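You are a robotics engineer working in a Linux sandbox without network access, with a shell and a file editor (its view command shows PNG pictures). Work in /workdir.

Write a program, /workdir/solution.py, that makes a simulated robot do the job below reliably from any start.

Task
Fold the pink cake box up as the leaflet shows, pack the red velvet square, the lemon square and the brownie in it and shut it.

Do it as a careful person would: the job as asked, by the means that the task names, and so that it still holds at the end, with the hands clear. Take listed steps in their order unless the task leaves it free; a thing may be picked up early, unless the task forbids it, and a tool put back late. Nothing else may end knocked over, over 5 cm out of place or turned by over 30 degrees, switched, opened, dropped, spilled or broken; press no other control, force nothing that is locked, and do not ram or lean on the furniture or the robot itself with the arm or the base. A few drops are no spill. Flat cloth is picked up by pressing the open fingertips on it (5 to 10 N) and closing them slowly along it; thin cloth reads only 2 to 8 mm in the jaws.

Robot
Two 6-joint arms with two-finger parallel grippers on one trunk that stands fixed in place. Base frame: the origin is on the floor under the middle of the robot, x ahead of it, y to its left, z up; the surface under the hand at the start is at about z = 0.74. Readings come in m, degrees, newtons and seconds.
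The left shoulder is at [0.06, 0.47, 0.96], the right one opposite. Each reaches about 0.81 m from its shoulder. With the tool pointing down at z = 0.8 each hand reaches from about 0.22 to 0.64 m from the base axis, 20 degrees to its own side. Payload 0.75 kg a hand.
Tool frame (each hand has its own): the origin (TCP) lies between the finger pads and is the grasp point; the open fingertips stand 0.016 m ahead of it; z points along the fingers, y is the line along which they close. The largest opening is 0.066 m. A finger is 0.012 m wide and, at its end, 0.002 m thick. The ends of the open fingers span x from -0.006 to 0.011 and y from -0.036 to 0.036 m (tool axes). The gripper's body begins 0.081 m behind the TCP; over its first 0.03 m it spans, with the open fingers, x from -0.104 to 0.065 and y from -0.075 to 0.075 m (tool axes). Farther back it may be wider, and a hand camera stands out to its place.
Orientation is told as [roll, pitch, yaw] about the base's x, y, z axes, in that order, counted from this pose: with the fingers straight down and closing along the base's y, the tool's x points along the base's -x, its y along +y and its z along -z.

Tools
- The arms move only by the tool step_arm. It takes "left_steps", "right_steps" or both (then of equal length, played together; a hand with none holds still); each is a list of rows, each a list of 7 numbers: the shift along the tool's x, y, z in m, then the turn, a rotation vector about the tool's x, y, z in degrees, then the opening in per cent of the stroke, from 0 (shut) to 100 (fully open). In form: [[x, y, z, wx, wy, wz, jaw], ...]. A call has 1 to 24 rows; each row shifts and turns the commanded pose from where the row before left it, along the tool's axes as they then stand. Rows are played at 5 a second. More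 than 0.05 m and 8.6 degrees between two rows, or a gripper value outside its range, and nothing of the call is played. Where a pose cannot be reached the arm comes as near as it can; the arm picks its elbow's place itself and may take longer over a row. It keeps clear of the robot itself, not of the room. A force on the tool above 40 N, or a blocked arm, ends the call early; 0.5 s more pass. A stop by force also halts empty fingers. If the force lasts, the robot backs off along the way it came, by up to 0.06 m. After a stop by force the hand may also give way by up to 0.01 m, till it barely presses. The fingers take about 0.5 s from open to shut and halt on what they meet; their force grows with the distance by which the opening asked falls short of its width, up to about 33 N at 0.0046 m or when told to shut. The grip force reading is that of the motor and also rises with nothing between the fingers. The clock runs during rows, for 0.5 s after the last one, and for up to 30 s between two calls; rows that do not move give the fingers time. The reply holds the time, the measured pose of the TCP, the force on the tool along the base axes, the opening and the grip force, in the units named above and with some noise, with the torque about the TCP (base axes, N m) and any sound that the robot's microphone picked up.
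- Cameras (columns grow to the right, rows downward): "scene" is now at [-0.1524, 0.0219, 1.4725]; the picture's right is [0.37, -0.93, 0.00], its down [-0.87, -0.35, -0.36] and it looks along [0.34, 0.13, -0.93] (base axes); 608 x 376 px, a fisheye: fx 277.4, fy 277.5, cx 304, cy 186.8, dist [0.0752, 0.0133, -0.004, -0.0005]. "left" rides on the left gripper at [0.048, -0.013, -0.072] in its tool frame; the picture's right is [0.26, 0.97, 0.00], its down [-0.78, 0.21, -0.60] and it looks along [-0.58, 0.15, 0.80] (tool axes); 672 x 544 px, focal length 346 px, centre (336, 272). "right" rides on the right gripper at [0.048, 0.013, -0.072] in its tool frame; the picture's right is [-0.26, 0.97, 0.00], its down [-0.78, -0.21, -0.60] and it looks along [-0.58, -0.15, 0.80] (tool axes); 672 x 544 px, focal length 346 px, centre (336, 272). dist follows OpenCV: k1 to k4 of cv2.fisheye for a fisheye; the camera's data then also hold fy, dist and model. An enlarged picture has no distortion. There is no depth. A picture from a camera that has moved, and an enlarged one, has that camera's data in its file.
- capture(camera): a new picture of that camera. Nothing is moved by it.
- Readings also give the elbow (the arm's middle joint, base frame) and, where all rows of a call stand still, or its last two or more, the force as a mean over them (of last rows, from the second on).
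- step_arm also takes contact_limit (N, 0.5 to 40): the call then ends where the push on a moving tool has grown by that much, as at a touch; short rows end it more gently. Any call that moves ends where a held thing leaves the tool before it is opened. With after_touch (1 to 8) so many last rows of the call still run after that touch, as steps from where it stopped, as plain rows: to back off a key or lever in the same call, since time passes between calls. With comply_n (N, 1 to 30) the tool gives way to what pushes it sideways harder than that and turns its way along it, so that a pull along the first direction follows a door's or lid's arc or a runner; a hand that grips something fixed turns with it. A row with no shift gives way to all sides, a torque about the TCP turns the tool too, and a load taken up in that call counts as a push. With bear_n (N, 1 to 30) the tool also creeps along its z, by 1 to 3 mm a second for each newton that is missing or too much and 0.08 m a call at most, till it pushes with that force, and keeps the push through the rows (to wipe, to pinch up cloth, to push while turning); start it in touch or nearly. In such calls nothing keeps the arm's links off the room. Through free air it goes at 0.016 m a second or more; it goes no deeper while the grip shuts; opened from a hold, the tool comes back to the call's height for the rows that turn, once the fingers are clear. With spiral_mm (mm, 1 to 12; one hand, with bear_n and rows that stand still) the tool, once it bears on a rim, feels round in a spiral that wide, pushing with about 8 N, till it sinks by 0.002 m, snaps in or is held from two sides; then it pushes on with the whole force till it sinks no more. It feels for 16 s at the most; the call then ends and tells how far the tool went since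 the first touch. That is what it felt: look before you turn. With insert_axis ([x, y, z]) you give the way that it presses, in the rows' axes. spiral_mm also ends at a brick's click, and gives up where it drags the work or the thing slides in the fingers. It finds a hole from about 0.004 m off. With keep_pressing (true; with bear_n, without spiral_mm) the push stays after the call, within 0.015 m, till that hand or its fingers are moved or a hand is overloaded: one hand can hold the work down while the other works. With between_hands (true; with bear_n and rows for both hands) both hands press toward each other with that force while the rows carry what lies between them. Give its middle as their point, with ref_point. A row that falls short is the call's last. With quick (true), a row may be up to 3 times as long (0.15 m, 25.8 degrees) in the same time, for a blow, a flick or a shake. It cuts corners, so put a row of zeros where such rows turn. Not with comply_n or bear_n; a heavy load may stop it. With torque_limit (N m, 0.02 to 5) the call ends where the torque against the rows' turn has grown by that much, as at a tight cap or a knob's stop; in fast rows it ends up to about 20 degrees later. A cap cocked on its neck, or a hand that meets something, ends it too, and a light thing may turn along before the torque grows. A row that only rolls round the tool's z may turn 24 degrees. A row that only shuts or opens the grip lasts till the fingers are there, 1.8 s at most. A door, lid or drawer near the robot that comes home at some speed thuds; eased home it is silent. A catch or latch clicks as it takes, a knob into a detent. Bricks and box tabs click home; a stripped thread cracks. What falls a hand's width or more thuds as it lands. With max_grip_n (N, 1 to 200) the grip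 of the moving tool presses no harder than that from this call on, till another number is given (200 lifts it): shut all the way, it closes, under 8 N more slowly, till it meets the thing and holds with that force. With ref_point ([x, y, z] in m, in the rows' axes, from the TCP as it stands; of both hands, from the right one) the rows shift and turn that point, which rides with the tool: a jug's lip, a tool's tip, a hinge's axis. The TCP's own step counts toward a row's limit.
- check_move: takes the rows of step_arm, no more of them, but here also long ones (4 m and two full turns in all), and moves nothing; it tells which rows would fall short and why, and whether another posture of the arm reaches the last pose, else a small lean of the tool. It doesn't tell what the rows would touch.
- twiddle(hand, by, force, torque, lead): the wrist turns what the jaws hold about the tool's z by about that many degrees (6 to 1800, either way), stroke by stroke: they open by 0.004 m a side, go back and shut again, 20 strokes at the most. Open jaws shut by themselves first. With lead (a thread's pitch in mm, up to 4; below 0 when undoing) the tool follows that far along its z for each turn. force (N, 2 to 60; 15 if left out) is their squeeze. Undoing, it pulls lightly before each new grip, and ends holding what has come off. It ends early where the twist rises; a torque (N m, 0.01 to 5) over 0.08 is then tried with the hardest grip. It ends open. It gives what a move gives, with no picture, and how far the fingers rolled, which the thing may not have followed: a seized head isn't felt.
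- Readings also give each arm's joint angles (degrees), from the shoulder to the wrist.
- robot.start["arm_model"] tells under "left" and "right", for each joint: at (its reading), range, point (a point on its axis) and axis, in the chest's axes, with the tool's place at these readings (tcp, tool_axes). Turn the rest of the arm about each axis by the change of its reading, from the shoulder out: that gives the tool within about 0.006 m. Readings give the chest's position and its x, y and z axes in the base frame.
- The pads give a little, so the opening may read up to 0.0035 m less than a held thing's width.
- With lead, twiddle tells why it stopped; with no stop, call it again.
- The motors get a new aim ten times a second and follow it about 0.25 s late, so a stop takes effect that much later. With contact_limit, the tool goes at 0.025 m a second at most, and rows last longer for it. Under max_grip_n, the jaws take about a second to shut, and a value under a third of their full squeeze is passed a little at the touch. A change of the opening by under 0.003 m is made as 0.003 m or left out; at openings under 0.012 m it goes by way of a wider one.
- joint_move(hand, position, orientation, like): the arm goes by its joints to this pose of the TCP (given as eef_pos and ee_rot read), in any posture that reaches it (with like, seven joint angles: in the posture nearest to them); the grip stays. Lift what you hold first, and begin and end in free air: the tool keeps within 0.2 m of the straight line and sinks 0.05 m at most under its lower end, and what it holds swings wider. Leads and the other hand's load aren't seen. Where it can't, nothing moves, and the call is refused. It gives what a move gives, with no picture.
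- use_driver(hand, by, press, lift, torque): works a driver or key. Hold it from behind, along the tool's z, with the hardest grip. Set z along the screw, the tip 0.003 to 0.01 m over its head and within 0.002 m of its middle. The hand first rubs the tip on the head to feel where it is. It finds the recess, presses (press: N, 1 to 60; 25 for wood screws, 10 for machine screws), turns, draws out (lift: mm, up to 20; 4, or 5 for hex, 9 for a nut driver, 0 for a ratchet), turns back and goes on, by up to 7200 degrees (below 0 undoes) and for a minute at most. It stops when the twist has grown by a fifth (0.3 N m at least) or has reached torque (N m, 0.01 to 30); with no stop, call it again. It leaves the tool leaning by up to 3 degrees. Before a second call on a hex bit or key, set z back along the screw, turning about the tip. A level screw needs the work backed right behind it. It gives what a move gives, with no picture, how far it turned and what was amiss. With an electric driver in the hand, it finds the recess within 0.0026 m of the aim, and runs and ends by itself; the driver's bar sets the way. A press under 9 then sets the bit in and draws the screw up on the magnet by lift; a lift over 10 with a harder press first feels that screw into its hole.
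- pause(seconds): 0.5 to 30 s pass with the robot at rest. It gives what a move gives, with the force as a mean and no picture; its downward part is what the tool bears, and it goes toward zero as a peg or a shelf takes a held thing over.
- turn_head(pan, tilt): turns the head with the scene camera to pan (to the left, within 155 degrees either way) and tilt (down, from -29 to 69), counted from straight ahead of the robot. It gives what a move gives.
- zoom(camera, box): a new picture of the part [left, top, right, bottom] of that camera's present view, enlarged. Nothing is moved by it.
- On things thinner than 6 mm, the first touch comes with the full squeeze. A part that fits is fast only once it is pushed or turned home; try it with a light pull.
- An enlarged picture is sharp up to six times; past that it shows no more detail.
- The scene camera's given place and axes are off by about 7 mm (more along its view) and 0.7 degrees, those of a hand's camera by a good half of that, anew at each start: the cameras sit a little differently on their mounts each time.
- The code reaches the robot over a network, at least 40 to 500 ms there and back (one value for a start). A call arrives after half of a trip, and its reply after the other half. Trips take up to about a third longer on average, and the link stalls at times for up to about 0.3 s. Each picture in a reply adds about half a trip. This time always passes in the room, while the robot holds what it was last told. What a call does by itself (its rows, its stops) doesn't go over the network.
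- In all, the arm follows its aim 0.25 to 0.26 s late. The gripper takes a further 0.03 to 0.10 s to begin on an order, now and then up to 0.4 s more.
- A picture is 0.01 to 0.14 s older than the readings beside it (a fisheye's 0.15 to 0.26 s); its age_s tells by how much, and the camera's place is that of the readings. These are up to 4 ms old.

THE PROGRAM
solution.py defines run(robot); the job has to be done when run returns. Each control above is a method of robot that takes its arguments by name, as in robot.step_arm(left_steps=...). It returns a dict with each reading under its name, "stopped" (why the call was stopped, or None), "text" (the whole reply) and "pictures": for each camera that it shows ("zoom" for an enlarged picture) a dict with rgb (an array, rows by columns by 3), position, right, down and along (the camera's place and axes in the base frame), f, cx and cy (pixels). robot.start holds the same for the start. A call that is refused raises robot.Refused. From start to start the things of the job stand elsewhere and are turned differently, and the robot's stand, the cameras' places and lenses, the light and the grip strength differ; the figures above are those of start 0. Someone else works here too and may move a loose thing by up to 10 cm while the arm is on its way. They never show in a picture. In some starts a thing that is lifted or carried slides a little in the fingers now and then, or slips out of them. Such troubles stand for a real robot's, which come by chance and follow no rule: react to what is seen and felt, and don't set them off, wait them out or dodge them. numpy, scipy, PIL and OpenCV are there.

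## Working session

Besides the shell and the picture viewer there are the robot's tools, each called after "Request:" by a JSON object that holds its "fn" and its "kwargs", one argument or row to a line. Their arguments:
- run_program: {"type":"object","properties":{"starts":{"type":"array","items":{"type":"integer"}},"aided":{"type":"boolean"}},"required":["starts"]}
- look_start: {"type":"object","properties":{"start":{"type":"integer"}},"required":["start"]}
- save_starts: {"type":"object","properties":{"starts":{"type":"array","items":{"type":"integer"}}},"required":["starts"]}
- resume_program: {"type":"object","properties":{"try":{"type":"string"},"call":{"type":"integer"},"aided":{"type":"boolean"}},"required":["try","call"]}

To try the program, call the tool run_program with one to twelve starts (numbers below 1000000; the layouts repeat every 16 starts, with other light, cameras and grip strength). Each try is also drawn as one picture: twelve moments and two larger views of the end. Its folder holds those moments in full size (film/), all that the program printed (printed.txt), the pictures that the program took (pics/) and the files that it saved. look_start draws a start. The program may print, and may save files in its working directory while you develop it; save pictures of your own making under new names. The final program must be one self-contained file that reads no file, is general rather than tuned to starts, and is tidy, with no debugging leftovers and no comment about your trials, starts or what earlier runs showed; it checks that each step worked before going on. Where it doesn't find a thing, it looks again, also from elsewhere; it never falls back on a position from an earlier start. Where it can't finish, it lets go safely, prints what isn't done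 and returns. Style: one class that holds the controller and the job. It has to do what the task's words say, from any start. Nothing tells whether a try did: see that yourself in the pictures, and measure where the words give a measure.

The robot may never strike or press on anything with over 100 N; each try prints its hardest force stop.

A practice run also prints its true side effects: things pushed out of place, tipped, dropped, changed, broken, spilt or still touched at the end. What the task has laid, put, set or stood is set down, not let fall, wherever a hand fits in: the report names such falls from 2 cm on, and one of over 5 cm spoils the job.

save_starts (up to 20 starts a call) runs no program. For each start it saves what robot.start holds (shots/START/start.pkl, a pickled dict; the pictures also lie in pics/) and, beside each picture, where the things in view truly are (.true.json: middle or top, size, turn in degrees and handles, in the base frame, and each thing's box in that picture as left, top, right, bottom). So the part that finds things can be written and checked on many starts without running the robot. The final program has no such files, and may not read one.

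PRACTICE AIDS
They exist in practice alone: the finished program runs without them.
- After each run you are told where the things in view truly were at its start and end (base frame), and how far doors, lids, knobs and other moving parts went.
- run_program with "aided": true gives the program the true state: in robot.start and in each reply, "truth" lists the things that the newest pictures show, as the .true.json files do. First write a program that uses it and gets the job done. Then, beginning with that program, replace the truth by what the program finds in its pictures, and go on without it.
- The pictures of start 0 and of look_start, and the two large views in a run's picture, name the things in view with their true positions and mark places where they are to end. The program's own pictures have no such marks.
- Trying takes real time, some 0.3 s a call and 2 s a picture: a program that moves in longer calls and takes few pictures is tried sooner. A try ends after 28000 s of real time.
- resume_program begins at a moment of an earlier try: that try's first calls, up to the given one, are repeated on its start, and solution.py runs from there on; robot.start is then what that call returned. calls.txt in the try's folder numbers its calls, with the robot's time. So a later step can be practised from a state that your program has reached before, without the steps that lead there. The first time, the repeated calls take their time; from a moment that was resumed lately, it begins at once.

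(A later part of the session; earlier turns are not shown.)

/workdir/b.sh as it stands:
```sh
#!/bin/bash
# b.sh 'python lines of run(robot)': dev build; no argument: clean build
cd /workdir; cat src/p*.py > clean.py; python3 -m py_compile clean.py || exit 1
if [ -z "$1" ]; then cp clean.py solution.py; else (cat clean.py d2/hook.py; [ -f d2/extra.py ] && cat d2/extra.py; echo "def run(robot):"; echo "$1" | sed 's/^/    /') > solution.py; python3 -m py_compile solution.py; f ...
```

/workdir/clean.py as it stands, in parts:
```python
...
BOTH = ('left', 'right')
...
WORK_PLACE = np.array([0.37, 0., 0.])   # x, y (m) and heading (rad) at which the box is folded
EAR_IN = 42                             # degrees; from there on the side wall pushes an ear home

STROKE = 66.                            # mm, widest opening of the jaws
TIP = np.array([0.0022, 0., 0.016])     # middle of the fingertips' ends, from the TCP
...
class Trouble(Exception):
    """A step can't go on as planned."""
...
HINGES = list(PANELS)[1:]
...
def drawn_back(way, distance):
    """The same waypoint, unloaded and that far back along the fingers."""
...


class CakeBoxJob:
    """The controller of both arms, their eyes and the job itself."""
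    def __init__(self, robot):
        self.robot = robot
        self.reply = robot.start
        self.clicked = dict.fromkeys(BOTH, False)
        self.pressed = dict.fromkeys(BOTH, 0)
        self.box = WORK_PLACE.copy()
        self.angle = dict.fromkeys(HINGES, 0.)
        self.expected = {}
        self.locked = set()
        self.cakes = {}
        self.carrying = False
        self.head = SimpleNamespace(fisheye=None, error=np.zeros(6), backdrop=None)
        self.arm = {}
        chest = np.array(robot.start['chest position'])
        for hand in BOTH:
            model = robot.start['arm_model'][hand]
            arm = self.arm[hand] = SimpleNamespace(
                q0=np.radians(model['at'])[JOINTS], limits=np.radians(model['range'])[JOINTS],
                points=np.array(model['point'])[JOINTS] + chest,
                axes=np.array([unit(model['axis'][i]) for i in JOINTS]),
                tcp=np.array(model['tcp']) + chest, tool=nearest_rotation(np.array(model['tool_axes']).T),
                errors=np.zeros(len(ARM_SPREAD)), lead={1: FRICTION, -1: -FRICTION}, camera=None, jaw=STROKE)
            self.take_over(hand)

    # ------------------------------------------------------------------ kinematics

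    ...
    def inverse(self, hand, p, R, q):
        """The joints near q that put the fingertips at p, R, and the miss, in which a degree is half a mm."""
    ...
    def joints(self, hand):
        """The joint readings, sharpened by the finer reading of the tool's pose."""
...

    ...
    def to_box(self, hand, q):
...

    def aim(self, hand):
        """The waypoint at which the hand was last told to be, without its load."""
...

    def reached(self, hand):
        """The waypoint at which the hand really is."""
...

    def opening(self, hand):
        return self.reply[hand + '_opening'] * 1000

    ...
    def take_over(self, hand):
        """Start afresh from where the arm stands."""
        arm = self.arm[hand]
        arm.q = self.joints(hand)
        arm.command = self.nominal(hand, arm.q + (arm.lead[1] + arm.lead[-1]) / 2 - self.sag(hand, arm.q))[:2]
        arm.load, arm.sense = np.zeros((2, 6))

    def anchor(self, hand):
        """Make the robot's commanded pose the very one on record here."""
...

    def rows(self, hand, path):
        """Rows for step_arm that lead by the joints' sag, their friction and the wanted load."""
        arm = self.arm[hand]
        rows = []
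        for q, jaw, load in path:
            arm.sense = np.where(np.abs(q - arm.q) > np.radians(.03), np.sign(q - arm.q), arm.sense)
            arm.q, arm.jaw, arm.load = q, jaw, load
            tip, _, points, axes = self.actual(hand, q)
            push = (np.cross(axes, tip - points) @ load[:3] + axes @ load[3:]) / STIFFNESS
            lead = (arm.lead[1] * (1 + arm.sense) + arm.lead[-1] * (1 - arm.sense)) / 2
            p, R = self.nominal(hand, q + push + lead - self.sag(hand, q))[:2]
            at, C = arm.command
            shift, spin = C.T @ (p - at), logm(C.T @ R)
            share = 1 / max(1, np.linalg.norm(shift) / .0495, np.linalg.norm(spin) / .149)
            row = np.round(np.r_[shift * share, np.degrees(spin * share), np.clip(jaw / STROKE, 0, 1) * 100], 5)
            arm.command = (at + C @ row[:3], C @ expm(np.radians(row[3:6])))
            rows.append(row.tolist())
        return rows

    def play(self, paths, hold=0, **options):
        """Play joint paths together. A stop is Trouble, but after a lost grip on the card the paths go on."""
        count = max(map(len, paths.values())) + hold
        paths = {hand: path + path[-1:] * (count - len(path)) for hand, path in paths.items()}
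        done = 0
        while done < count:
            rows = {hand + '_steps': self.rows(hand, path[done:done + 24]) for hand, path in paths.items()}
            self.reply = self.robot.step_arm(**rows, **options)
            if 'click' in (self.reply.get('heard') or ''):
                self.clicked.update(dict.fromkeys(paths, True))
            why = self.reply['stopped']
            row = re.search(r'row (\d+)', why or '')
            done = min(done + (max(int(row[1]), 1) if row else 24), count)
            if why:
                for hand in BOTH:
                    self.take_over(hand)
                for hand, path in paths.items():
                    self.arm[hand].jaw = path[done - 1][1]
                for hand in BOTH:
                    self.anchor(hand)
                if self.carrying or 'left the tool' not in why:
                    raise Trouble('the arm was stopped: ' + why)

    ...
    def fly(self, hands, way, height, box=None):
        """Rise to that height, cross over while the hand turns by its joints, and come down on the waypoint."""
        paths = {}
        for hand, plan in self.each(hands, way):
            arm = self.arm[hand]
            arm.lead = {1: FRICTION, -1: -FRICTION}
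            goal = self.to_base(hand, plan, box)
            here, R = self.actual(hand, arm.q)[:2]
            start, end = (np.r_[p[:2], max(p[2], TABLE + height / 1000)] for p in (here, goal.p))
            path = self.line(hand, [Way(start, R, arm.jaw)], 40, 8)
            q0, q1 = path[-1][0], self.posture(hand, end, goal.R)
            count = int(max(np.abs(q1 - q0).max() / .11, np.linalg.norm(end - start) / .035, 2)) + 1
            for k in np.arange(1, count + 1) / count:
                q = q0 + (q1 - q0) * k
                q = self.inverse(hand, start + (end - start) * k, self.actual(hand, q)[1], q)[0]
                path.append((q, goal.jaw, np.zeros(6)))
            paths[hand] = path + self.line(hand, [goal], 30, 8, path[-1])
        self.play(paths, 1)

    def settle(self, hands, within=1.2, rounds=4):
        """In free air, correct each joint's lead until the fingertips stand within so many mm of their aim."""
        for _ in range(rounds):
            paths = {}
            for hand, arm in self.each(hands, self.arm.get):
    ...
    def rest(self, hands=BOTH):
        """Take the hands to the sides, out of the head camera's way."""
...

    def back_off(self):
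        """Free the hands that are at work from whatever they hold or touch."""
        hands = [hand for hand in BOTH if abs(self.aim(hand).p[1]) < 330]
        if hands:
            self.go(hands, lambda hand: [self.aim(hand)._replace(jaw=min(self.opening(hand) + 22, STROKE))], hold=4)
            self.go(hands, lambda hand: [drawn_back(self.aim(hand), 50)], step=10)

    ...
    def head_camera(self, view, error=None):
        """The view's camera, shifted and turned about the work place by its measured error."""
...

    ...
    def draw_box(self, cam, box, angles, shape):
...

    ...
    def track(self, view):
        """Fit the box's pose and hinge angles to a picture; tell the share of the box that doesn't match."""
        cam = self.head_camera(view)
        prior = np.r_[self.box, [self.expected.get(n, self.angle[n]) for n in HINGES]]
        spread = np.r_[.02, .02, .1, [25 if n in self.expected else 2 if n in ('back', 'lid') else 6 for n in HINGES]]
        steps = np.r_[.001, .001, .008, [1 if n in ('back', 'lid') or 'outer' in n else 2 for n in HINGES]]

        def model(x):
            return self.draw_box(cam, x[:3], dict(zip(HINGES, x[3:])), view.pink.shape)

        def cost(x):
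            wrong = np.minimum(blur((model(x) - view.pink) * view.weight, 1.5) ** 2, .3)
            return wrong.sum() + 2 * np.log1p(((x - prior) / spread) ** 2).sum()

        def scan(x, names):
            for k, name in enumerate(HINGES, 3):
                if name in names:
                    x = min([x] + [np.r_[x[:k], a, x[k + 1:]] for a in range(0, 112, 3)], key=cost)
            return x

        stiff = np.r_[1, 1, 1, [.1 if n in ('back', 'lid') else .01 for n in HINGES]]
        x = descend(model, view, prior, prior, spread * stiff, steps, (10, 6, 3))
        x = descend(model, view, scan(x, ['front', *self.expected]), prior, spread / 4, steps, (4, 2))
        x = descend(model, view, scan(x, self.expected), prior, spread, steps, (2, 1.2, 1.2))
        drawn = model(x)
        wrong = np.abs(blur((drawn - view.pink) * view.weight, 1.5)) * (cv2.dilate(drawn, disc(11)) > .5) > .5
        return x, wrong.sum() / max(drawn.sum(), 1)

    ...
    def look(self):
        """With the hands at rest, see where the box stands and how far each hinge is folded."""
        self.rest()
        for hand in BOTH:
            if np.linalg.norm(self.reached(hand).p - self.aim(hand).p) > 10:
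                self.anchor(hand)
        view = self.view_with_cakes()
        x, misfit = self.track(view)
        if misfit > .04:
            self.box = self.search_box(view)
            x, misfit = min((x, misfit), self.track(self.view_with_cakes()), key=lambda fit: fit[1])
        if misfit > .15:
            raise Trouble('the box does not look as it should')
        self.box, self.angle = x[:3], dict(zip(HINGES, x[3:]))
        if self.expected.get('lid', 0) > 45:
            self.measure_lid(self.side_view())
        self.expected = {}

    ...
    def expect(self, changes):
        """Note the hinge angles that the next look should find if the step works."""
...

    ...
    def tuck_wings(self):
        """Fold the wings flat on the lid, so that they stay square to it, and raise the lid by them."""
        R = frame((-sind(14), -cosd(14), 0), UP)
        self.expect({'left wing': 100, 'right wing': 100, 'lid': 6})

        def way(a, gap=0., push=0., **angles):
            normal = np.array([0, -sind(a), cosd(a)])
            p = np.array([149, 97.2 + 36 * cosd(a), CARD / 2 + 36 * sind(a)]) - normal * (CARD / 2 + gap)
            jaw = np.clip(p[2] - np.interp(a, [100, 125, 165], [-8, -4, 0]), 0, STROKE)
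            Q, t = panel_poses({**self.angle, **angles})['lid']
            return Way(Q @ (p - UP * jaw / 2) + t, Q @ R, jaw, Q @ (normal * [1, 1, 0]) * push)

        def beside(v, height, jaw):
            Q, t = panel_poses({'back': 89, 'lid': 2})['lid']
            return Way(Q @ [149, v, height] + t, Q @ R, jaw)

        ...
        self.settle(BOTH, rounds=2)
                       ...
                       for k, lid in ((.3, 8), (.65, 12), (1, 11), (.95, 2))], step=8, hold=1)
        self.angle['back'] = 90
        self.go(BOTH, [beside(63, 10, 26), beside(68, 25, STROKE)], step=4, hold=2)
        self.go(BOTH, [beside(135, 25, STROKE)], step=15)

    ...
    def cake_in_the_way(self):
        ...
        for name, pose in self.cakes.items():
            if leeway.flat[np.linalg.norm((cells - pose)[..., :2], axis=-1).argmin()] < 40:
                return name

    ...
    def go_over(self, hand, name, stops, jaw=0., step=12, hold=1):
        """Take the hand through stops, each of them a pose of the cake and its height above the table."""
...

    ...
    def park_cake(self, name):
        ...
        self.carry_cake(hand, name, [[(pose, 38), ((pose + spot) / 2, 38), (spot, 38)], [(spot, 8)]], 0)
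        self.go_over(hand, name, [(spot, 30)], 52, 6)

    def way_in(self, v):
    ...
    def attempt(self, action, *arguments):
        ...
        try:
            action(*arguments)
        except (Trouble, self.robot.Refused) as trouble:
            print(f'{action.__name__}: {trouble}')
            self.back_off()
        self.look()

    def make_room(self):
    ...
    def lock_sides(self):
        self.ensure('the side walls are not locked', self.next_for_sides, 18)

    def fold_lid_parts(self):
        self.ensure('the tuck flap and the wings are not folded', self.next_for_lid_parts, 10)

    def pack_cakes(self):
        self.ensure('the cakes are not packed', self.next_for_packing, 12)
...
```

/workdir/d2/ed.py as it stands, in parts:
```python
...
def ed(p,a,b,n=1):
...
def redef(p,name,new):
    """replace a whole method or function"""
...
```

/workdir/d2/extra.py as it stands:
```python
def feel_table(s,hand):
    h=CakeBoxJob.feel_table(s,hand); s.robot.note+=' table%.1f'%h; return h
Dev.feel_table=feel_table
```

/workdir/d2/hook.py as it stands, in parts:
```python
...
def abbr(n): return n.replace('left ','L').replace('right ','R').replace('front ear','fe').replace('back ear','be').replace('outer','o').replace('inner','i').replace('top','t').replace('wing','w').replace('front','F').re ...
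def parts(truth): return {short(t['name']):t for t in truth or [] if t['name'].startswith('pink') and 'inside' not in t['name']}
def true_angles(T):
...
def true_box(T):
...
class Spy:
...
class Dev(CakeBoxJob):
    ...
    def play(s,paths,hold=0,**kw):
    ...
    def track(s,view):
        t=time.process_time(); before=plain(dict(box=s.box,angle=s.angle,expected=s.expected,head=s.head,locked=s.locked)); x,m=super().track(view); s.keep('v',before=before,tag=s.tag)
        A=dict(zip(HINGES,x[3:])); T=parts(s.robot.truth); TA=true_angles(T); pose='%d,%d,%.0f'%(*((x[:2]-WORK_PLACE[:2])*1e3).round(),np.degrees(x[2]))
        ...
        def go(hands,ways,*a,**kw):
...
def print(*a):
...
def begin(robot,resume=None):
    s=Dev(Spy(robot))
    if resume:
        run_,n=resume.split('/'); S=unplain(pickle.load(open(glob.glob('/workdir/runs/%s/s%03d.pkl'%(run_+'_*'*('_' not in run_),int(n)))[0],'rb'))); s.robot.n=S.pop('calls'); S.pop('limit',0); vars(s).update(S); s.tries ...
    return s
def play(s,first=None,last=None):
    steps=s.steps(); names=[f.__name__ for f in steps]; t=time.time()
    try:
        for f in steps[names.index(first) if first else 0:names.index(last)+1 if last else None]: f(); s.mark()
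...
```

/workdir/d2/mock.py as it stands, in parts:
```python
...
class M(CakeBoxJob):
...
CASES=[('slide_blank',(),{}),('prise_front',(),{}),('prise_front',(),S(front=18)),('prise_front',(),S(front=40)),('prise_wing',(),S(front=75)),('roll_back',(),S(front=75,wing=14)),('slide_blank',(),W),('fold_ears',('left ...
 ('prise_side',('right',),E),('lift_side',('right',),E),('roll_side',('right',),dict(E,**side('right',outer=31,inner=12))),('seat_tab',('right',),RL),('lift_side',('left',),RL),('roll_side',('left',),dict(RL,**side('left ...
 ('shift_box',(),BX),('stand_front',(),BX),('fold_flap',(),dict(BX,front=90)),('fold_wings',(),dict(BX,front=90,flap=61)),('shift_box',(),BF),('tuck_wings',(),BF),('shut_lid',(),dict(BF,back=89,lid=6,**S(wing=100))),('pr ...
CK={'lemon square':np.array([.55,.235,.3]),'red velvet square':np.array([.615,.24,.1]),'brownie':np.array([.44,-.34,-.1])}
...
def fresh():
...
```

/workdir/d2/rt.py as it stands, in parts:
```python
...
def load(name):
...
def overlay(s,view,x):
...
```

Request:
{"fn": "resume_program", "kwargs": {
  "try": "099_start3",
  "call": 590,
  "aided": true
}}

```text
start 3: the program ran to its end; ended at 1262 s after 2 calls; force stops 0; side effects: none; picture: runs/102_start3/film.png
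truly, at the start (base frame, m): pink cake box middle [0.35, -0.027, 0.741], turned -76.0 degrees; red velvet square middle [0.345, 0.232, 0.755], turned 17.0 degrees; pink cake box inside top [0.354, -0.026, 0.743], turned -76.0 degrees; lemon square middle [0.465, 0.226, 0.754], turned -23.0 degrees; brownie middle [0.602, -0.301, 0.752], turned 108.0 degrees; pink cake box left back ear middle [0.39, 0.11, 0.741], turned to 0.0 degrees (shut 90.0, open 0.0); pink cake box left wall top middle [0.31, 0.138, 0.741], turned to -0.0 degrees (shut 90.0, open 0.0); pink cake box left lid wing middle [0.462, 0.121, 0.741], turned to 0.0 degrees (shut 90.0, open 0.0); pink cake box left inner wall middle [0.302, 0.168, 0.741], turned to -0.0 degrees (shut 90.0, open 0.0); pink cake box left outer wall middle [0.317, 0.106, 0.741], turned to -0.0 degrees (shut 90.0, open 0.0); pink cake box right front ear middle [0.31, -0.165, 0.741], turned to -0.0 degrees (shut 90.0, open 0.0); pink cake box right outer wall middle [0.383, -0.161, 0.741], turned to 0.0 degrees (shut 90.0, open 0.0); pink cake box right wall top middle [0.391, -0.192, 0.741], turned to -0.0 degrees (shut 90.0, open 0.0); pink cake box front wall middle [0.279, -0.045, 0.741], turned to 0.0 degrees (shut 90.0, open 0.0); pink cake box right inner wall middle [0.398, -0.223, 0.741], turned to -0.0 degrees (shut 90.0, open 0.0); pink cake box right back ear middle [0.449, -0.131, 0.741], turned to 0.0 degrees (shut 90.0, open 0.0)
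truly, at the end (base frame, m): pink cake box middle [0.355, -0.001, 0.741], turned -91.0 degrees; red velvet square middle [0.358, -0.005, 0.758], turned -1.0 degrees; pink cake box inside top [0.359, -0.001, 0.743], turned -91.0 degrees; lemon square middle [0.361, 0.056, 0.757], turned -7.0 degrees; brownie middle [0.359, -0.065, 0.755], turned 94.0 degrees; pink cake box left lid wing middle [0.423, 0.109, 0.84], turned to 49.7 degrees (shut 90.0, open 0.0); pink cake box left back ear middle [0.393, 0.104, 0.774], turned to 89.2 degrees (shut 90.0, open 0.0); pink cake box left wall top middle [0.356, 0.104, 0.8], turned to 82.6 degrees (shut 90.0, open 0.0); pink cake box left outer wall middle [0.356, 0.108, 0.771], turned to 89.5 degrees (shut 90.0, open 0.0); pink cake box left inner wall middle [0.356, 0.101, 0.772], turned to 96.6 degrees (shut 90.0, open 0.0); pink cake box left front ear middle [0.331, 0.105, 0.769], turned to 89.3 degrees (shut 90.0, open 0.0); pink cake box right lid wing middle [0.421, -0.112, 0.84], turned to 49.9 degrees (shut 90.0, open 0.0); pink cake box right wall top middle [0.354, -0.106, 0.8], turned to 81.3 degrees (shut 90.0, open 0.0); pink cake box lid middle [0.437, -0.002, 0.835], turned to 0.2 degrees (shut 90.0, open 0.0); pink cake box tuck flap middle [0.44, -0.002, 0.896], turned to 51.6 degrees (shut 90.0, open 0.0); pink cake box right outer wall middle [0.354, -0.109, 0.771], turned to 89.6 degrees (shut 90.0, open 0.0)
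truly, parts that move: pink cake box left back ear turns from 90 (shut) to 0 (open) degrees: 0 at the start, 0 to 89.2 on the way, 89.2 at the end; pink cake box left wall top turns from 90 (shut) to 0 (open) degrees: -0 at the start, -0 to 82.6 on the way, 82.6 at the end; pink cake box left lid wing turns from 90 (shut) to 0 (open) degrees: 0 at the start, 0 to 49.7 on the way, 49.7 at the end; pink cake box left inner wall turns from 90 (shut) to 0 (open) degrees: -0 at the start, -0 to 96.6 on the way, 96.6 at the end; pink cake box left outer wall turns from 90 (shut) to 0 (open) degrees: -0 at the start, -0 to 89.5 on the way, 89.5 at the end; pink cake box right front ear turns from 90 (shut) to 0 (open) degrees: -0 at the start, -0 to -0 on the way, -0 at the end; pink cake box right outer wall turns from 90 (shut) to 0 (open) degrees: 0 at the start, 0 to 89.6 on the way, 89.6 at the end; pink cake box right wall top turns from 90 (shut) to 0 (open) degrees: -0 at the start, -0 to 81.3 on the way, 81.3 at the end
left start [ 16.  -7. 127.   8.  58.  12.]
[[16, -7, 127, 8, 58, 11], [14, -3, 124, 14, 61, 14], [13, 1, 120, 20, 63, 17], [12, 5, 117, 25, 65, 21], [12, 9, 114, 30, 67, 24], [11, 12, 112, 36, 69, 28], [10, 16, 110, 41, 71, 32], [10, 19, 109, 47, 72, 37], [10, 22, 107, 53, 73, 41], [10, 25, 106, 59, 73, 45], [11, 28, 106, 65, 73, 48], [11, 31, 106, 71, 74, 52], [12, 33, 106, 78, 74, 55], [14, 36, 106, 85, 74, 58], [15, 38, 106, 93, 74, 61], [15, 41, 105, 93, 74, 58]]
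right start [ 15.  -8. 126.  10.  62.  19.]
[[14, -7, 127, 10, 61, 18], [19, -9, 129, 5, 55, 17], [24, -10, 131, -1, 50, 17], [28, -10, 133, -8, 45, 18], [32, -11, 135, -16, 41, 19], [36, -10, 137, -26, 37, 21], [39, -10, 139, -38, 33, 24], [41, -9, 141, -51, 29, 29], [42, -8, 143, -68, 27, 36], [43, -6, 145, -88, 25, 45], [42, -5, 147, 70, -21, -124], [41, -2, 148, 48, -22, -113], [38, 0, 149, 28, -26, -106], [35, 3, 149, 10, -30, -102], [31, 6, 148, -5, -35, -101], [27, 9, 147, -19, -40, -102], [23, 13, 144, -31, -45, -104], [20, 17, 140, -43, -49, -106], [17, 20, 135, -53, -53, -107], [15, 24, 129, -63, -57, -109], [14, 29, 122, -71, -62, -110], [14, 33, 114, -79, -67, -112], [14, 38, 106, -85, -72, -112], [14, 42, 105, -84, -72, -115]]
time: 1262.1
left_eef_pos: [0.4419, 0.165, 0.8496]
left_ee_rot: [63.5, 63.3, 152.6]
left_ft_force: [-8.6, 3.0, 5.2]
left_ft_torque: [0.24, -0.07, 0.1]
left_opening: 0.036
left_grip_force: 0.1
left_joint angles: [15.6, 42.3, 0.0, 104.9, 93.9, 73.8, 57.6]
left_elbow: [0.297, 0.404, 1.1419]
right_eef_pos: [0.3924, -0.2595, 0.8834]
right_ee_rot: [-60.4, 7.8, 125.2]
right_ft_force: [-1.6, -0.9, 5.6]
right_ft_torque: [-0.13, 0.36, -0.05]
right_opening: 0.036
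right_grip_force: 0.1
right_joint angles: [33.7, 6.0, 0.0, 148.6, -175.5, 35.4, 78.8]
right_elbow: [0.1349, -0.42, 1.2521]
right hand out of reach, approached as far as the arm can: row 1 (row 1: joint 4 at its end (1 is at the shoulder); short by 0.01 m and 8.0 degrees)
left joints allow a turn about the tool's z of: [230.0, -110.0]
right joints allow a turn about the tool's z of: [90.0, -250.0]
chest position: [0.0001, -0.0001, 0.9598]
chest axes: [[1.0, 0.0, 0.0], [0.0, 1.0, 0.0], [0.0, 0.0, 1.0]]
head pan, tilt: [0.0, 50.1]
```

```bash
cd /workdir && cat d2/mock.py; cat d2/reach.py; cat d2/rt.py; cat d2/ed.py
```

```text
"""dry run of the fold primitives with perfect tracking: python3 d2/mock.py [dx dy dheading] [names]"""
import cv2,sys,os,pickle,numpy as np,itertools,traceback
from scipy.spatial import cKDTree
os.chdir('/tmp'); exec(compile(''.join(open('/workdir/src/'+f).read() for f in sorted(os.listdir('/workdir/src')) if f.startswith('p')),'/workdir/clean.py','exec'))
def boxpts(x,y,z,d=10):
    A=[np.linspace(a,b,int((b-a)/d)+2) for a,b in(x,y,z)]; P=np.array(list(itertools.product(*A))); return P[((P==P.min(0))|(P==P.max(0))).any(1)]
BODY=np.vstack([boxpts((-38,22),(-75,75),(-123,-97)),boxpts((22,66),(-24,24),(-115,-92)),boxpts((-122,-70),(-22,22),(-162,-113)),boxpts((-70,20),(-25,25),(-162,-123)),boxpts((-32,32),(-32,32),(-250,-162),15)])
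def cloud(s,h,q,jaw):
    F=[(x,g*(jaw/2+y),-d) for d in range(0,97,8) for g in(1,-1) for x in(-4.9-.35*min(d,70),0,4.9+.25*min(d,70)) for y in(.09*min(d,60),2.2+.42*min(d,55))]
    p,R,P,A=s.actual(h,q); return p+np.vstack([BODY,F])@R.T/1000
class Mock:
    class Refused(Exception): pass
    def __init__(m): m.start=pickle.load(open('/workdir/shots/7/start.pkl','rb')); m.n=0; m.rows=0
    def reply(m,**kw):
        m.n+=1; m.rows+=len(kw.get('left_steps',kw.get('right_steps',[]))); r=dict(m.start); r['stopped']=None
        for h in BOTH:
            q=m.s.arm[h].q; p,R=m.s.nominal(h,q)[:2]; r[h+'_eef_pos']=p; r[h+'_ee_rot']=to_rpy(R); r[h+'_joint angles']=np.degrees(np.insert(q,2,0)); r[h+'_opening']=(m.s.arm[h].jaw or getattr(m,'held',0))/1000
        return r
    def __getattr__(m,k): return m.reply
seen={}; LOW=[]
class M(CakeBoxJob):
    def play(s,paths,hold=0,**kw):
        fr=[f for f in traceback.extract_stack() if f.filename.endswith('clean.py')]; where=fr[0].name+':%d'%fr[0].lineno+(' '+fr[-1].name if fr[-1].name!='go' else ''); o,Rb=s.box_frame(); last={h:s.arm[h].q for h in BOTH}
        for k in range(max(map(len,paths.values()))):
            st={h:paths[h][min(k,len(paths[h])-1)][:2] if h in paths else (s.arm[h].q,s.arm[h].jaw) for h in BOTH}; C={h:cloud(s,h,*st[h]) for h in BOTH}; n=len(BODY)
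            D={'hands':(cKDTree(C['left']).query(C['right'],distance_upper_bound=.03)[0].min(),.015)}
            for h in paths:
                X=C[h]; q=st[h][0]; D['table']=min(D.get('table',(1,)),(X[:n,2].min()-.74,.012)); D[h+' platform']=(np.maximum(X[:,0]-.185,X[:,2]-.843).min(),.006)
                D[h+' j4']=(abs(np.degrees(q[4]))/1e3,.012); L=s.arm[h].limits; g=np.degrees(np.minimum(q-L[:,0],L[:,1]-q)); D[h+' limit%d'%g.argmin()]=(g.min()/1e3,.006)
                D[h+' jump']=(-np.degrees(np.abs(q-last[h]).max())/1e3,-.02); last[h]=q; LOW.append(X[X[:,2]<.785])
                for nm,(Q,t) in panel_poses(s.angle).items():
                    if Q[2,2]<.97:
                        Y=((X[:None if 'fly' in where else n]-o)@Rb*1000-t)@Q; near=Y[(np.abs(Y[:,2]-1.4)<6)&(panel_at(Y)==list(PANELS).index(nm))]
                        if len(near): D[h+' '+nm]=(np.abs(near[:,2]-1.4).min()/1e3,.006)
            for k2,(d,lim) in D.items():
                if d<lim: seen[where,k2]=min(seen.get((where,k2),1),d)
        super().play(paths,hold,**kw)
def S(**k): return {(g+' ' if n not in('front','back','lid','flap') else '')+n.replace('_',' '):v for n,v in k.items() for g in BOTH}
def side(h,**k): return {h+' '+n.replace('_',' '):v for n,v in k.items()}
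W=S(front=66,back=76); E=dict(W,**S(front_ear=75,back_ear=50)); UPS=dict(outer=90,top=88,inner=92,front_ear=90,back_ear=90); RL=dict(E,**side('right',**UPS)); BX=dict(S(front=65,back=70,**UPS)); BF=dict(BX,front=90,flap=61,**S(wing=54))
CASES=[('slide_blank',(),{}),('prise_front',(),{}),('prise_front',(),S(front=18)),('prise_front',(),S(front=40)),('prise_wing',(),S(front=75)),('roll_back',(),S(front=75,wing=14)),('slide_blank',(),W),('fold_ears',('left',),W),('fold_ears',('right',),W),
 ('prise_side',('right',),E),('lift_side',('right',),E),('roll_side',('right',),dict(E,**side('right',outer=31,inner=12))),('seat_tab',('right',),RL),('lift_side',('left',),RL),('roll_side',('left',),dict(RL,**side('left',outer=31,inner=12))),
 ('shift_box',(),BX),('stand_front',(),BX),('fold_flap',(),dict(BX,front=90)),('fold_wings',(),dict(BX,front=90,flap=61)),('shift_box',(),BF),('tuck_wings',(),BF),('shut_lid',(),dict(BF,back=89,lid=6,**S(wing=100))),('press_lid',(),dict(BF,back=90,lid=85,flap=90,**S(wing=95)))]
CK={'lemon square':np.array([.55,.235,.3]),'red velvet square':np.array([.615,.24,.1]),'brownie':np.array([.44,-.34,-.1])}
CASES+=[('pack_cake',(n,),BF) for n in CK]+[('spread_cakes',(),BF),('park_cake',('brownie',),{})]
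M.hand_view=lambda s,h:SimpleNamespace(rgb=np.zeros((9,9,3))); M.hand_camera=lambda s,v:None; M.free_spot=lambda s,h,n:np.array([.55,SIDE[h]*.3,SIDE[h]*.1]); fit_cake=lambda c,cam,rgb,pose,floor:pose
def fresh():
    m=Mock(); s=m.s=M(m); s.reply=m.reply(); s.rest(); seen.clear(); return s
def report(name):
    out={}
    for (w,k),d in seen.items(): out.setdefault(w,[]).append('%s %.0f'%(k.replace('left','L').replace('right','R'),d*1e3))
    for w,v in out.items(): print('  ',w,', '.join(v))
    seen.clear()
if __name__=='__main__':
    nums=[float(a) for a in sys.argv[1:] if not a[0].isalpha()] or [0,0,0]; names=[a for a in sys.argv[1:] if a[0].isalpha()]; tot=0
    for name,args,ang in CASES:
        if names and name not in names: continue
        s=fresh(); s.box=WORK_PLACE+np.array(nums)*[.001,.001,np.pi/180]; s.robot.held=46*(name in('prise_wing','prise_side','pack_cake','park_cake')); s.cakes=dict(CK); s.angle.update(ang); s.locked={h for h in BOTH if s.angle[h+' outer']>80}
        try: getattr(s,name)(*args); s.angle.update(s.expected); s.rest()
        except Trouble as e: print('TROUBLE',name,e,[f.lineno for f in traceback.extract_tb(e.__traceback__)][1:3])
        report(name); tot+=s.robot.rows
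    print('rows',tot); pickle.dump(np.vstack(LOW),open('/tmp/low.pk','wb'))
"""reach margins of a primitive with the calibrated arm errors of earlier runs: reach.py name [arg]"""
import sys,glob,pickle
sys.argv=[sys.argv[0]]+sys.argv[1:]
src=open('/workdir/d2/mock.py').read().replace("if __name__=='__main__':","if False:")
exec(src)
def errs():
    out={}
    for d in sorted(glob.glob('/workdir/runs/09*_start*')+glob.glob('/workdir/runs/1*_start*')):
        f=sorted(glob.glob(d+'/s*.pkl'))
        if f:
            S=pickle.load(open(f[0],'rb')); out[d.split('/')[-1]]={h:S['arm'][h].errors for h in BOTH}
    return out
if __name__=='__main__':
    E=errs(); names=[a for a in sys.argv[1:] if a[0].isalpha()]
    offs=[(0,0,0),(12,0,0),(-12,0,0),(0,12,0),(0,-12,0),(0,0,4),(0,0,-4),(9,9,4),(9,9,-4),(-9,-9,4),(-9,9,-4),(9,-9,4),(9,-9,-4)]
    M.play=CakeBoxJob.play
    for name,args,ang in CASES:
        if names and name not in names: continue
        bad={}
        for run_,e in list(E.items())[-int(os.environ.get('N',8)):]:
            for off in offs:
                s=fresh(); 
                for h in BOTH: s.arm[h].errors=e[h]
                s.box=WORK_PLACE+np.array(off)*[.001,.001,np.pi/180]; s.robot.held=46*(name in('prise_wing','prise_side','pack_cake','park_cake')); s.cakes=dict(CK); s.angle.update(ang); s.locked={h for h in BOTH if s.angle[h+' outer']>80}
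                try: getattr(s,name)(*args)
                except Trouble as ex:
                    bad.setdefault(tuple(f.lineno for f in traceback.extract_tb(ex.__traceback__))[1:2]+(str(ex),),[]).append((run_[-7:].replace('start',''),off))
        print(name,args,{k:(len(v),v[:4]) for k,v in bad.items()})
"""re-run the tracker on saved views: rt.py [-s] RUN/N ..."""
import sys,pickle,glob
sys.path.insert(0,'/workdir/d2')
G={}; exec(open('/workdir/clean.py').read()+open('/workdir/d2/hook.py').read(),G); globals().update(G)
def load(name):
    run_,n=name.split('/'); D=pickle.load(open(glob.glob('/workdir/runs/%s/v%03d.pk'%(run_+'_*'*('_' not in run_),int(n)))[0],'rb'))
    s=CakeBoxJob.__new__(CakeBoxJob); vars(s).update(unplain(D['before'])); s.packed={}
    s.head_view=lambda *a:SimpleNamespace(rgb=D['pic']['rgb'],given=pinhole(D['pic']))
    return s,s.box_view(),D
def overlay(s,view,x):
    im=view.rgb.copy(); o,R=s.box_frame(x[:3]); cam=s.head_camera(view); P=panel_poses(dict(zip(HINGES,x[3:])))
    for n,p in PANELS.items():
        X=np.c_[p.shape,np.full(len(p.shape),CARD)]@P[n][0].T+P[n][1]; cv2.polylines(im,[np.int32(project(cam,o+X@R.T/1000)*8)],True,(0,0,255),1,cv2.LINE_AA,3)
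    return im
if __name__=='__main__':
    ims=[]
    for name in [a for a in sys.argv[1:] if a[0]!='-']:
        s,view,D=load(name); t=time.time(); x,m=s.track(view); T=parts(D['truth']); TA=true_angles(T); A=dict(zip(HINGES,x[3:]))
        print(name,D['tag'],'m%.0f'%(m*1e3),'%.1fs'%(time.time()-t),(x[:3]-true_box(T))*[1e3,1e3,57.3] if 'base' in T else '',*['%s%d(%s)'%(abbr(n),round(A[n]),round(TA[n]) if n in TA else '?') for n in HINGES if abs(A[n]-TA.get(n,0))>4])
        ims.append(overlay(s,view,x))
        if '-r' in sys.argv:
            n=len(view.pink); dr=np.hstack([s.draw_box(c,x[:3],A,(n,n)) for c in [s.head_camera(view)]]); ims[-1]=np.uint8(np.clip(np.dstack([view.pink,dr,1-view.weight]),0,1)*255)
    if '-s' in sys.argv: cv2.imwrite('/tmp/rt.png',np.hstack([cv2.resize(i,(640,640)) for i in ims[:3]])[...,::-1])
    if '-r' in sys.argv: cv2.imwrite('/tmp/rt.png',cv2.resize(np.vstack(ims),None,fx=1.3,fy=1.3)[...,::-1])
"""ed(file_prefix, old, new): exact single replacement in src"""
import glob
def ed(p,a,b,n=1):
    f=glob.glob('/workdir/src/%s*'%p)[0] if not p.startswith('/') else p; s=open(f).read()
    assert s.count(a)>=1 and (n==0 or s.count(a)==n),(p,s.count(a),a[:70]); open(f,'w').write(s.replace(a,b))
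def redef(p,name,new):
    """replace a whole method or function"""
    import re
    f=glob.glob('/workdir/src/%s*'%p)[0]; s=open(f).read(); m=re.search(r'^( *)def %s\(.*?(?=^\1(def |class |# ---|@)|^[A-Z]|\Z)'%name,s,re.S|re.M); ind=m.group(1)
    open(f,'w').write(s[:m.start()]+(new.strip('\n')+('\n\n' if ind else '\n\n\n') if new.strip() else '')+s[m.end():])
```

```bash
cd /workdir && cat > /tmp/post.py <<'E'
import sys
src=open('/workdir/d2/mock.py').read().replace("if __name__=='__main__':","if False:")
exec(src)
P0=CakeBoxJob.posture
def post(s,hand,p,R):
    f=[s.inverse(hand,p,R,np.r_[np.radians([45,10,85,0,60]),roll]) for roll in(-2,0,2)]
    q=P0(s,hand,p,R)
    if sys._getframe(1).f_code.co_name=='fly' and sys._getframe(2).f_code.co_name!='rest': print('  ',sys._getframe(2).f_code.co_name,hand[0],np.degrees(q[3:]).round(),[(tuple(int(a) for a in np.degrees(a[3:]).round())) for a,m in f if m<.003 and np.abs(a-q).max()>.1])
    return q
M.posture=post; M.play=CakeBoxJob.play
for name,args,ang in CASES:
    s=fresh(); s.robot.held=46*(name in('prise_wing','prise_side','pack_cake','park_cake')); s.cakes=dict(CK); s.angle.update(ang); s.locked={h for h in BOTH if s.angle[h+' outer']>80}
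    print(name)
    try: getattr(s,name)(*args)
    except Trouble as e: print(e)
print(np.degrees(s.arm['left'].limits).round().tolist())
E
python3 /tmp/post.py | tr '\n' ' ' | sed 's/  */ /g' | fold -w 4000
```

```text
slide_blank slide_blank l [15. 56. 32.] [] slide_blank r [15. 56. 32.] [] prise_front straddle l [ 13. 29. -46.] [] straddle r [ 13. 29. -46.] [] prise_front straddle l [ 13. 29. -46.] [] straddle r [ 13. 29. -46.] [] prise_front straddle l [ 13. 29. -46.] [] straddle r [ 13. 29. -46.] [] prise_wing straddle r [-44. 31. 80.] [] roll_back pin_floor l [-27. 34. -77.] [] roll_back r [ 59. 52. 163.] [] slide_blank slide_blank l [17. 46. 30.] [] slide_blank r [17. 46. 30.] [] fold_ears pin_floor r [-19. 37. -87.] [] sweep_ear l [ 77. 39. -36.] [] sweep_ear l [ 54. 59. -16.] [] fold_ears pin_floor l [-19. 37. -87.] [] sweep_ear r [ 77. 39. -36.] [] sweep_ear r [ 54. 59. -16.] [] prise_side straddle r [-15. 31. 59.] [] lift_side pin_floor l [-19. 37. -87.] [] lift_side r [ 63. 41. -30.] [] roll_side pin_floor l [-19. 37. -87.] [] roll_side r [ 56. 42. -23.] [] pin_floor l [-19. 37. -87.] [] seat_tab seat_tab r [-10. 55. -31.] [] lift_side pin_floor r [-19. 37. -87.] [] lift_side l [ 63. 41. -30.] [] roll_side pin_floor r [-19. 37. -87.] [] roll_side l [ 56. 42. -23.] [] pin_floor r [-19. 37. -87.] [] shift_box take_hold l [-10. 47. 60.] [] take_hold r [-10. 47. 60.] [] stand_front take_hold l [-15. 41. -16.] [] fold_flap take_hold l [82. 69. 78.] [] take_hold r [82. 69. 78.] [] fold_wings take_hold l [ 52. 69. -85.] [] take_hold r [ 52. 69. -85.] [] shift_box take_hold l [-10. 47. 60.] [] take_hold r [-10. 47. 60.] [] tuck_wings tuck_wings l [91. 73. 59.] [] tuck_wings r [91. 73. 59.] [] shut_lid shut_lid l [ 40. 86. -53.] [] shut_lid r [ 40. 86. -53.] [] press_lid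 press_lid l [13. 51. 44.] [] press_lid r [13. 51. 44.] [] pack_cake pick_cake l [ -10. 62. -130.] [] pack_cake pick_cake l [ -6. 70. -148.] [] pack_cake pick_cake r [ -8. 43. -147.] [] spread_cakes spread_cakes r [ -11. 67. -114.] [] park_cake pick_cake r [ -8. 43. -147.] [] [[-175.0, 175.0], [-104.0, 70.0], [2.0, 178.0], [-175.0, 175.0], [-105.0, 126.0], [-175.0, 175.0]] 
```

```bash
cd /workdir && cat > /tmp/lidtruth.py <<'E'
import sys,glob
sys.path.insert(0,'d2'); from rt import *
for d in sorted(glob.glob('runs/099_*')+glob.glob('runs/092_*')):
    out=[]
    for f in sorted(glob.glob(d+'/v*.pk')):
        D=pickle.load(open(f,'rb')); TA=true_angles(parts(D['truth']))
        if 'lid' in TA and TA.get('back',0)>10: out.append('%s:%d/%d'%(D['tag'][:2]+D['tag'].split('_')[-1][:2],round(TA['back']),round(TA['lid'])))
    print(d[5:],*out)
E
python3 /tmp/lidtruth.py | cut -c1-330
```

```text
092_start10
092_start12 rosi:66/-1 rosi:66/-1
092_start3
092_start4
092_start5
092_start6
092_start8
092_start9
099_start1
099_start11
099_start13
099_start14
099_start15 roba:82/2
099_start3 tuwi:68/1 tuwi:68/1 tuwi:68/11 shli:91/92 prli:91/92
099_start7 tuwi:90/7 shli:91/68
099_start9
```

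```bash
cd /workdir && cat > /tmp/e.py <<'E'
exec(open('d2/ed.py').read())
ed('p1',"""        self.locked = set()
""","""        self.locked = set()
        self.settled = {'lid'}
        self.parked = set()
""")
ed('p1',"""            self.take_over(hand)

""","""            arm.limits[4, 0] = 0        # the wrist never flips over
            self.take_over(hand)

""")
ed('p2',"""    def rows(self, hand, path):""",'''    def start_afresh(self):
        for hand in BOTH:
            self.take_over(hand)
        for hand in BOTH:
            self.anchor(hand)

    def rows(self, hand, path):''')
ed('p2',"""                for hand in BOTH:
                    self.take_over(hand)
                for hand, path in paths.items():
                    self.arm[hand].jaw = path[done - 1][1]
                for hand in BOTH:
                    self.anchor(hand)
""","""                for hand, path in paths.items():
                    self.arm[hand].jaw = path[done - 1][1]
                self.start_afresh()
""")
ed('p2',"""        self.play(paths, 1)

    def settle""","""        self.play(paths, 1)
        if max(map(self.miss, paths)) > 25:
            self.start_afresh()
            raise Trouble('a hand did not get to its place')

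    def settle""")
ed('p2',"""    def opening(self, hand):""",'''    def miss(self, hand):
        return np.linalg.norm(self.reached(hand).p - self.aim(hand).p)

    def opening(self, hand):''')
ed('p2',"""                q = self.joints(hand)
                if np.linalg.norm(self.to_box(hand, q).p - self.aim(hand).p) < within:
                    continue
                lag = arm.q - q
""","""                if self.miss(hand) < within:
                    continue
                lag = arm.q - self.joints(hand)
""")
redef('p2','back_off','''
    def get_clear(self):
        """Free the hands that are at work from whatever they hold or touch, and take them to rest."""
        for _ in range(4):
            hands = [hand for hand in BOTH if abs(self.aim(hand).p[1]) < 330 or self.aim(hand).p[2] < 100]
            try:
                if hands:
                    self.go(hands, lambda hand: [self.aim(hand)._replace(jaw=min(self.opening(hand) + 22, STROKE))],
                            hold=4)
                    self.go(hands, lambda hand: [drawn_back(self.aim(hand), 50)], step=10)
                return self.rest()
            except (Trouble, self.robot.Refused) as trouble:
                print('On the way out:', trouble)
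        raise Trouble('the hands are not free')
''')
ed('p3',"""        self.rest()
        for hand in BOTH:
            if np.linalg.norm(self.reached(hand).p - self.aim(hand).p) > 10:
""","""        for hand in BOTH:
            if self.miss(hand) > 10:
""")
ed('p3',"""        spread = np.r_[.02, .02, .1, [25 if n in self.expected else 2 if n in ('back', 'lid') else 6 for n in HINGES]]
""","""        loose = {'back': 2, **dict.fromkeys(self.settled, .01), **dict.fromkeys(self.expected, 25)}
        spread = np.r_[.02, .02, .1, [loose.get(n, 6) for n in HINGES]]
""")
ed('p3',"""scan(x, ['front', *self.expected])""","""scan(x, {'front', *self.expected} if len(self.locked) < 2 else self.expected)""")
ed('p6',"""            action(*arguments)
        except (Trouble, self.robot.Refused) as trouble:
            print(f'{action.__name__}: {trouble}')
            self.back_off()
""","""            action(*arguments)
            self.rest()
        except (Trouble, self.robot.Refused) as trouble:
            print(f'{action.__name__}: {trouble}')
            self.get_clear()
""")
ed('p6',"""self.next_for_sides, 18)
""","""self.next_for_sides, 18)
        for hand in BOTH:
            for part, angle in LOCKED_SIDE.items():
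                self.angle[f'{hand} {part}'] = angle
                self.settled.add(f'{hand} {part}')
""")
ed('p1',"""EAR_IN = 42                             # degrees; from there on the side wall pushes an ear home
""","""EAR_IN = 42                             # degrees; from there on the side wall pushes an ear home
LOCKED_SIDE = {'front ear': 89, 'back ear': 89, 'outer': 90, 'top': 84, 'inner': 96}
""")
ed('p5',"""argmin()] < 40:""","""argmin()] < (28 if name in self.parked else 40):""")
ed('p5',"""        self.go_over(hand, name, [(spot, 30)], 52, 6)
""","""        self.parked.add(name)
        self.go_over(hand, name, [(spot, 30)], 52, 6)
""")
ed('p4',"""        self.expect({'left wing': 100, 'right wing': 100, 'lid': 6})
""","""        self.expect({'left wing': 100, 'right wing': 100, 'back': 89})
""")
ed('p4',"""        self.angle['back'] = 90
""","""        self.angle['lid'] = 6
""")
ed('/workdir/d2/hook.py',"s=Dev(Spy(robot))\n","s=Dev(Spy(robot))\n")
ed('/workdir/d2/hook.py',"locked=s.locked))","locked=s.locked,settled=s.settled))")
ed('/workdir/d2/hook.py',"vars(s).update(S); s.tries=0","""vars(s).update(S); s.tries=0
    if resume and 'settled' not in S:
        for h in BOTH: s.arm[h].limits[4,0]=0
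        if s.angle['lid']<20: s.angle['back']+=.45*s.angle['lid']; s.angle['lid']=0
        if len(s.locked)==2: s.lock_sides()""")
E
python3 /tmp/e.py && ./b.sh && grep -n "back_off" src/*.py d2/*.py
cat > d2/rta.py <<'E'
"""re-track the late views of old runs with settled hinges: rta.py RUNGLOB"""
import sys,glob
sys.path.insert(0,'/workdir/d2'); from rt import *
for d in sorted(glob.glob('/workdir/runs/'+sys.argv[1])):
    out=[]; off=None; prev=None
    for f in sorted(glob.glob(d+'/v*.pk')):
        s,view,D=load(d.split('/')[-1]+'/'+f[-6:-3]); T=parts(D['truth']); TA=true_angles(T); tag=D['tag']
        if off is None: s.settled={'lid'}; off=s.track(view)[0][:3]-true_box(T)
        if not tag.startswith(tuple(sys.argv[2:])): continue
        s.settled={'lid'}; s.angle['back']+=.45*s.angle['lid']*(s.angle['lid']<20)
        if not tag.startswith(('shut','press')): s.angle['lid']=0; s.expected.pop('lid',0)
        if 'back' in s.expected and len(s.locked)==2: s.expected['back']=s.angle['back']
        if len(s.locked)==2:
            for h in BOTH:
                for p,a in LOCKED_SIDE.items(): s.angle[h+' '+p]=a; s.settled.add(h+' '+p)
        if tag=='tuck_wings': s.angle.update(lid=6,front=90,flap=55); s.expected['back']=89
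        if tag.startswith(('shut','press')): s.angle.update(front=90,back=90)
        x,m=s.track(view); A=dict(zip(HINGES,x[3:]))
        out.append('%s[%s m%.0f %s]'%(tag[:7],' '.join('%s%d'%(abbr(n),round(A[n]))+('(%d)'%round(TA[n]) if n in TA else '') for n in('front','back','lid','flap','left wing','right wing')),m*1e3,((x[:3]-true_box(T)-off)*[1e3,1e3,57.3]).round(0) if 'base' in T else ''))
    print(d.split('/')[-1]); print('\n'.join(out))
E
python3 d2/rta.py '099_*' tuck fold_wings 2>&1 | cut -c1-120
```

```text
Traceback (most recent call last):
  File "/workdir/d2/rta.py", line 15, in <module>
    for p,a in LOCKED_SIDE.items(): s.angle[h+' '+p]=a; s.settled.add(h+' '+p)
               ^^^^^^^^^^^
NameError: name 'LOCKED_SIDE' is not definedTraceback (most recent call last):
  File "/tmp/e.py", line 2, in <module>
    ed('p1',"""        self.locked = set()
    ~~^^^^^^^^^^^^^^^^^^^^^^^^^^^^^^^^^^^^
    ""","""        self.locked = set()
    ^^^^^^^^^^^^^^^^^^^^^^^^^^^^^^^^^^
            self.settled = {'lid'}
            ^^^^^^^^^^^^^^^^^^^^^^
            self.parked = set()
            ^^^^^^^^^^^^^^^^^^^
    """)
    ^^^^
  File "<string>", line 5, in ed
AssertionError: ('p1', 0, '        self.locked = set()\n')
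```

```bash
cd /workdir && grep -n "self.locked = set" src/*; sed -i "s/^ed('p1',\"\"\"        self.locked = set()/ed('p2',\"\"\"        self.locked = set()/; s/^ed('p1',\"\"\"            self.take_over(hand)/ed('p2',\"\"\"            self.take_over(hand)/" /tmp/e.py; python3 - <<'E'
s=open('/tmp/e.py').read()
s=s.replace('''ed('p2',"""            self.take_over(hand)

""","""            arm.limits[4, 0] = 0        # the wrist never flips over
            self.take_over(hand)

""")''','''ed('p2',"""jaw=STROKE)
            self.take_over(hand)
""","""jaw=STROKE)
            arm.limits[4, 0] = 0        # the wrist never flips over
            self.take_over(hand)
""")''')
open('/tmp/e.py','w').write(s)
E
python3 /tmp/e.py && ./b.sh && grep -n "back_off" src/*.py d2/*.py; python3 d2/rta.py '099_*' tuck fold_wings 2>&1 | cut -c1-120
```

```text
src/p2_arm.py:23:        self.locked = set()
099_start1
fold_wi[F90 B70 lid0 fl54 Lw54(52) Rw52(51) m0 [ 2. -0.  0.]]
tuck_wi[F92(91) B89 lid6 fl52 Lw103 Rw102(101) m70 [2. 0. 0.]]
099_start11
fold_wi[F90 B67 lid0 fl66 Lw53 Rw52(48) m5 [1. 0. 0.]]
tuck_wi[F91 B76 lid6 fl58 Lw103 Rw102(101) m20 [ 1. -0.  0.]]
099_start13
fold_wi[F91 B69 lid0 fl52 Lw50(51) Rw50(50) m1 [2. 0. 0.]]
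tuck_wi[F91(91) B91 lid6 fl49 Lw99 Rw102(101) m18 [ 3.  1. -0.]]
099_start14

099_start15
fold_wi[F90 B68 lid0 fl53 Lw52(53) Rw50(50) m0 [3. 2. 0.]]
tuck_wi[F90(91) B91 lid6 fl53 Lw101 Rw102(101) m36 [4. 2. 0.]]
099_start3
fold_wi[F90 B69 lid0 fl51 Lw50(50) Rw50(50) m1 [1. 1. 1.]]
tuck_wi[F92 B65 lid6 fl48 Lw54 Rw49(50) m9 [ 2. -0. -0.]]
tuck_wi[F92 B65 lid6 fl49 Lw53 Rw49(50) m7 [ 2. -0. -0.]]
tuck_wi[F92 B65 lid6 fl48 Lw54 Rw49(50) m9 [ 2.  0. -0.]]
tuck_wi[F98 B72 lid6 fl57 Lw63 Rw58(50) m91 [26. -2. -0.]]
tuck_wi[F97(91) B75(68) lid6(1) fl54 Lw61 Rw52(50) m87 [27.  1. -3.]]
tuck_wi[F93(91) B79(68) lid6(1) fl57 Lw58 Rw53(50) m80 [35.  1. -0.]]
tuck_wi[F91(91) B73(68) lid6(11) fl53 Lw103 Rw102(101) m12 [2. 0. 0.]]
099_start7
fold_wi[F90 B68 lid0 fl53 Lw55(55) Rw51(51) m0 [ 1. -1. -0.]]
tuck_wi[F91(91) B90 lid6 fl52 Lw79 Rw102(102) m56 [ 2.  1. -0.]]
tuck_wi[F91(91) B92 lid6 fl52 Lw79 Rw104(103) m55 [2. 0. 0.]]
tuck_wi[F91(91) B92 lid6 fl52 Lw78(77) Rw104(103) m56 [2. 0. 0.]]
tuck_wi[F91 B92(90) lid6(7) fl52 Lw78(77) Rw104 m56 [ 2.  0. -0.]]
tuck_wi[F91 B91 lid6 fl52 Lw100(98) Rw104(104) m56 [ 2. -1.  0.]]
099_start9
fold_wi[F91 B70 lid0 fl51 Lw53(53) Rw48(49) m1 [ 2. -0. -1.]]
tuck_wi[F91(91) B90 lid6 fl52 Lw99 Rw101(100) m32 [ 2.  0. -0.]]
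```

```bash
cd /workdir && cat >> d2/rta.py <<'E'
        if os.environ.get('S') and tag.startswith(sys.argv[2]):
            n=len(view.pink); dr=s.draw_box(s.head_camera(view),x[:3],A,(n,n)); IM=globals().setdefault('IM',[])
            if len(IM)<3 and not any(d==a for a,_ in IM): IM.append((d,np.vstack([cv2.resize(overlay(s,view,x),(480,480)),cv2.resize(np.uint8(np.clip(np.dstack([view.pink,dr,1-view.weight]),0,1)*255),(480,480))]))); cv2.imwrite('/tmp/rt.png',np.hstack([b for _,b in IM])[...,::-1])
E
python3 - <<'E'
s=open('/workdir/d2/rta.py').read().split('\n')
i=[k for k,l in enumerate(s) if l.startswith('    print(d.split')][0]
l=s.pop(i); s.append(l); open('/workdir/d2/rta.py','w').write('\n'.join(s)+'\n')
E
S=1 python3 d2/rta.py '099_start1*' tuck >/dev/null
```

```text
(no output)
```

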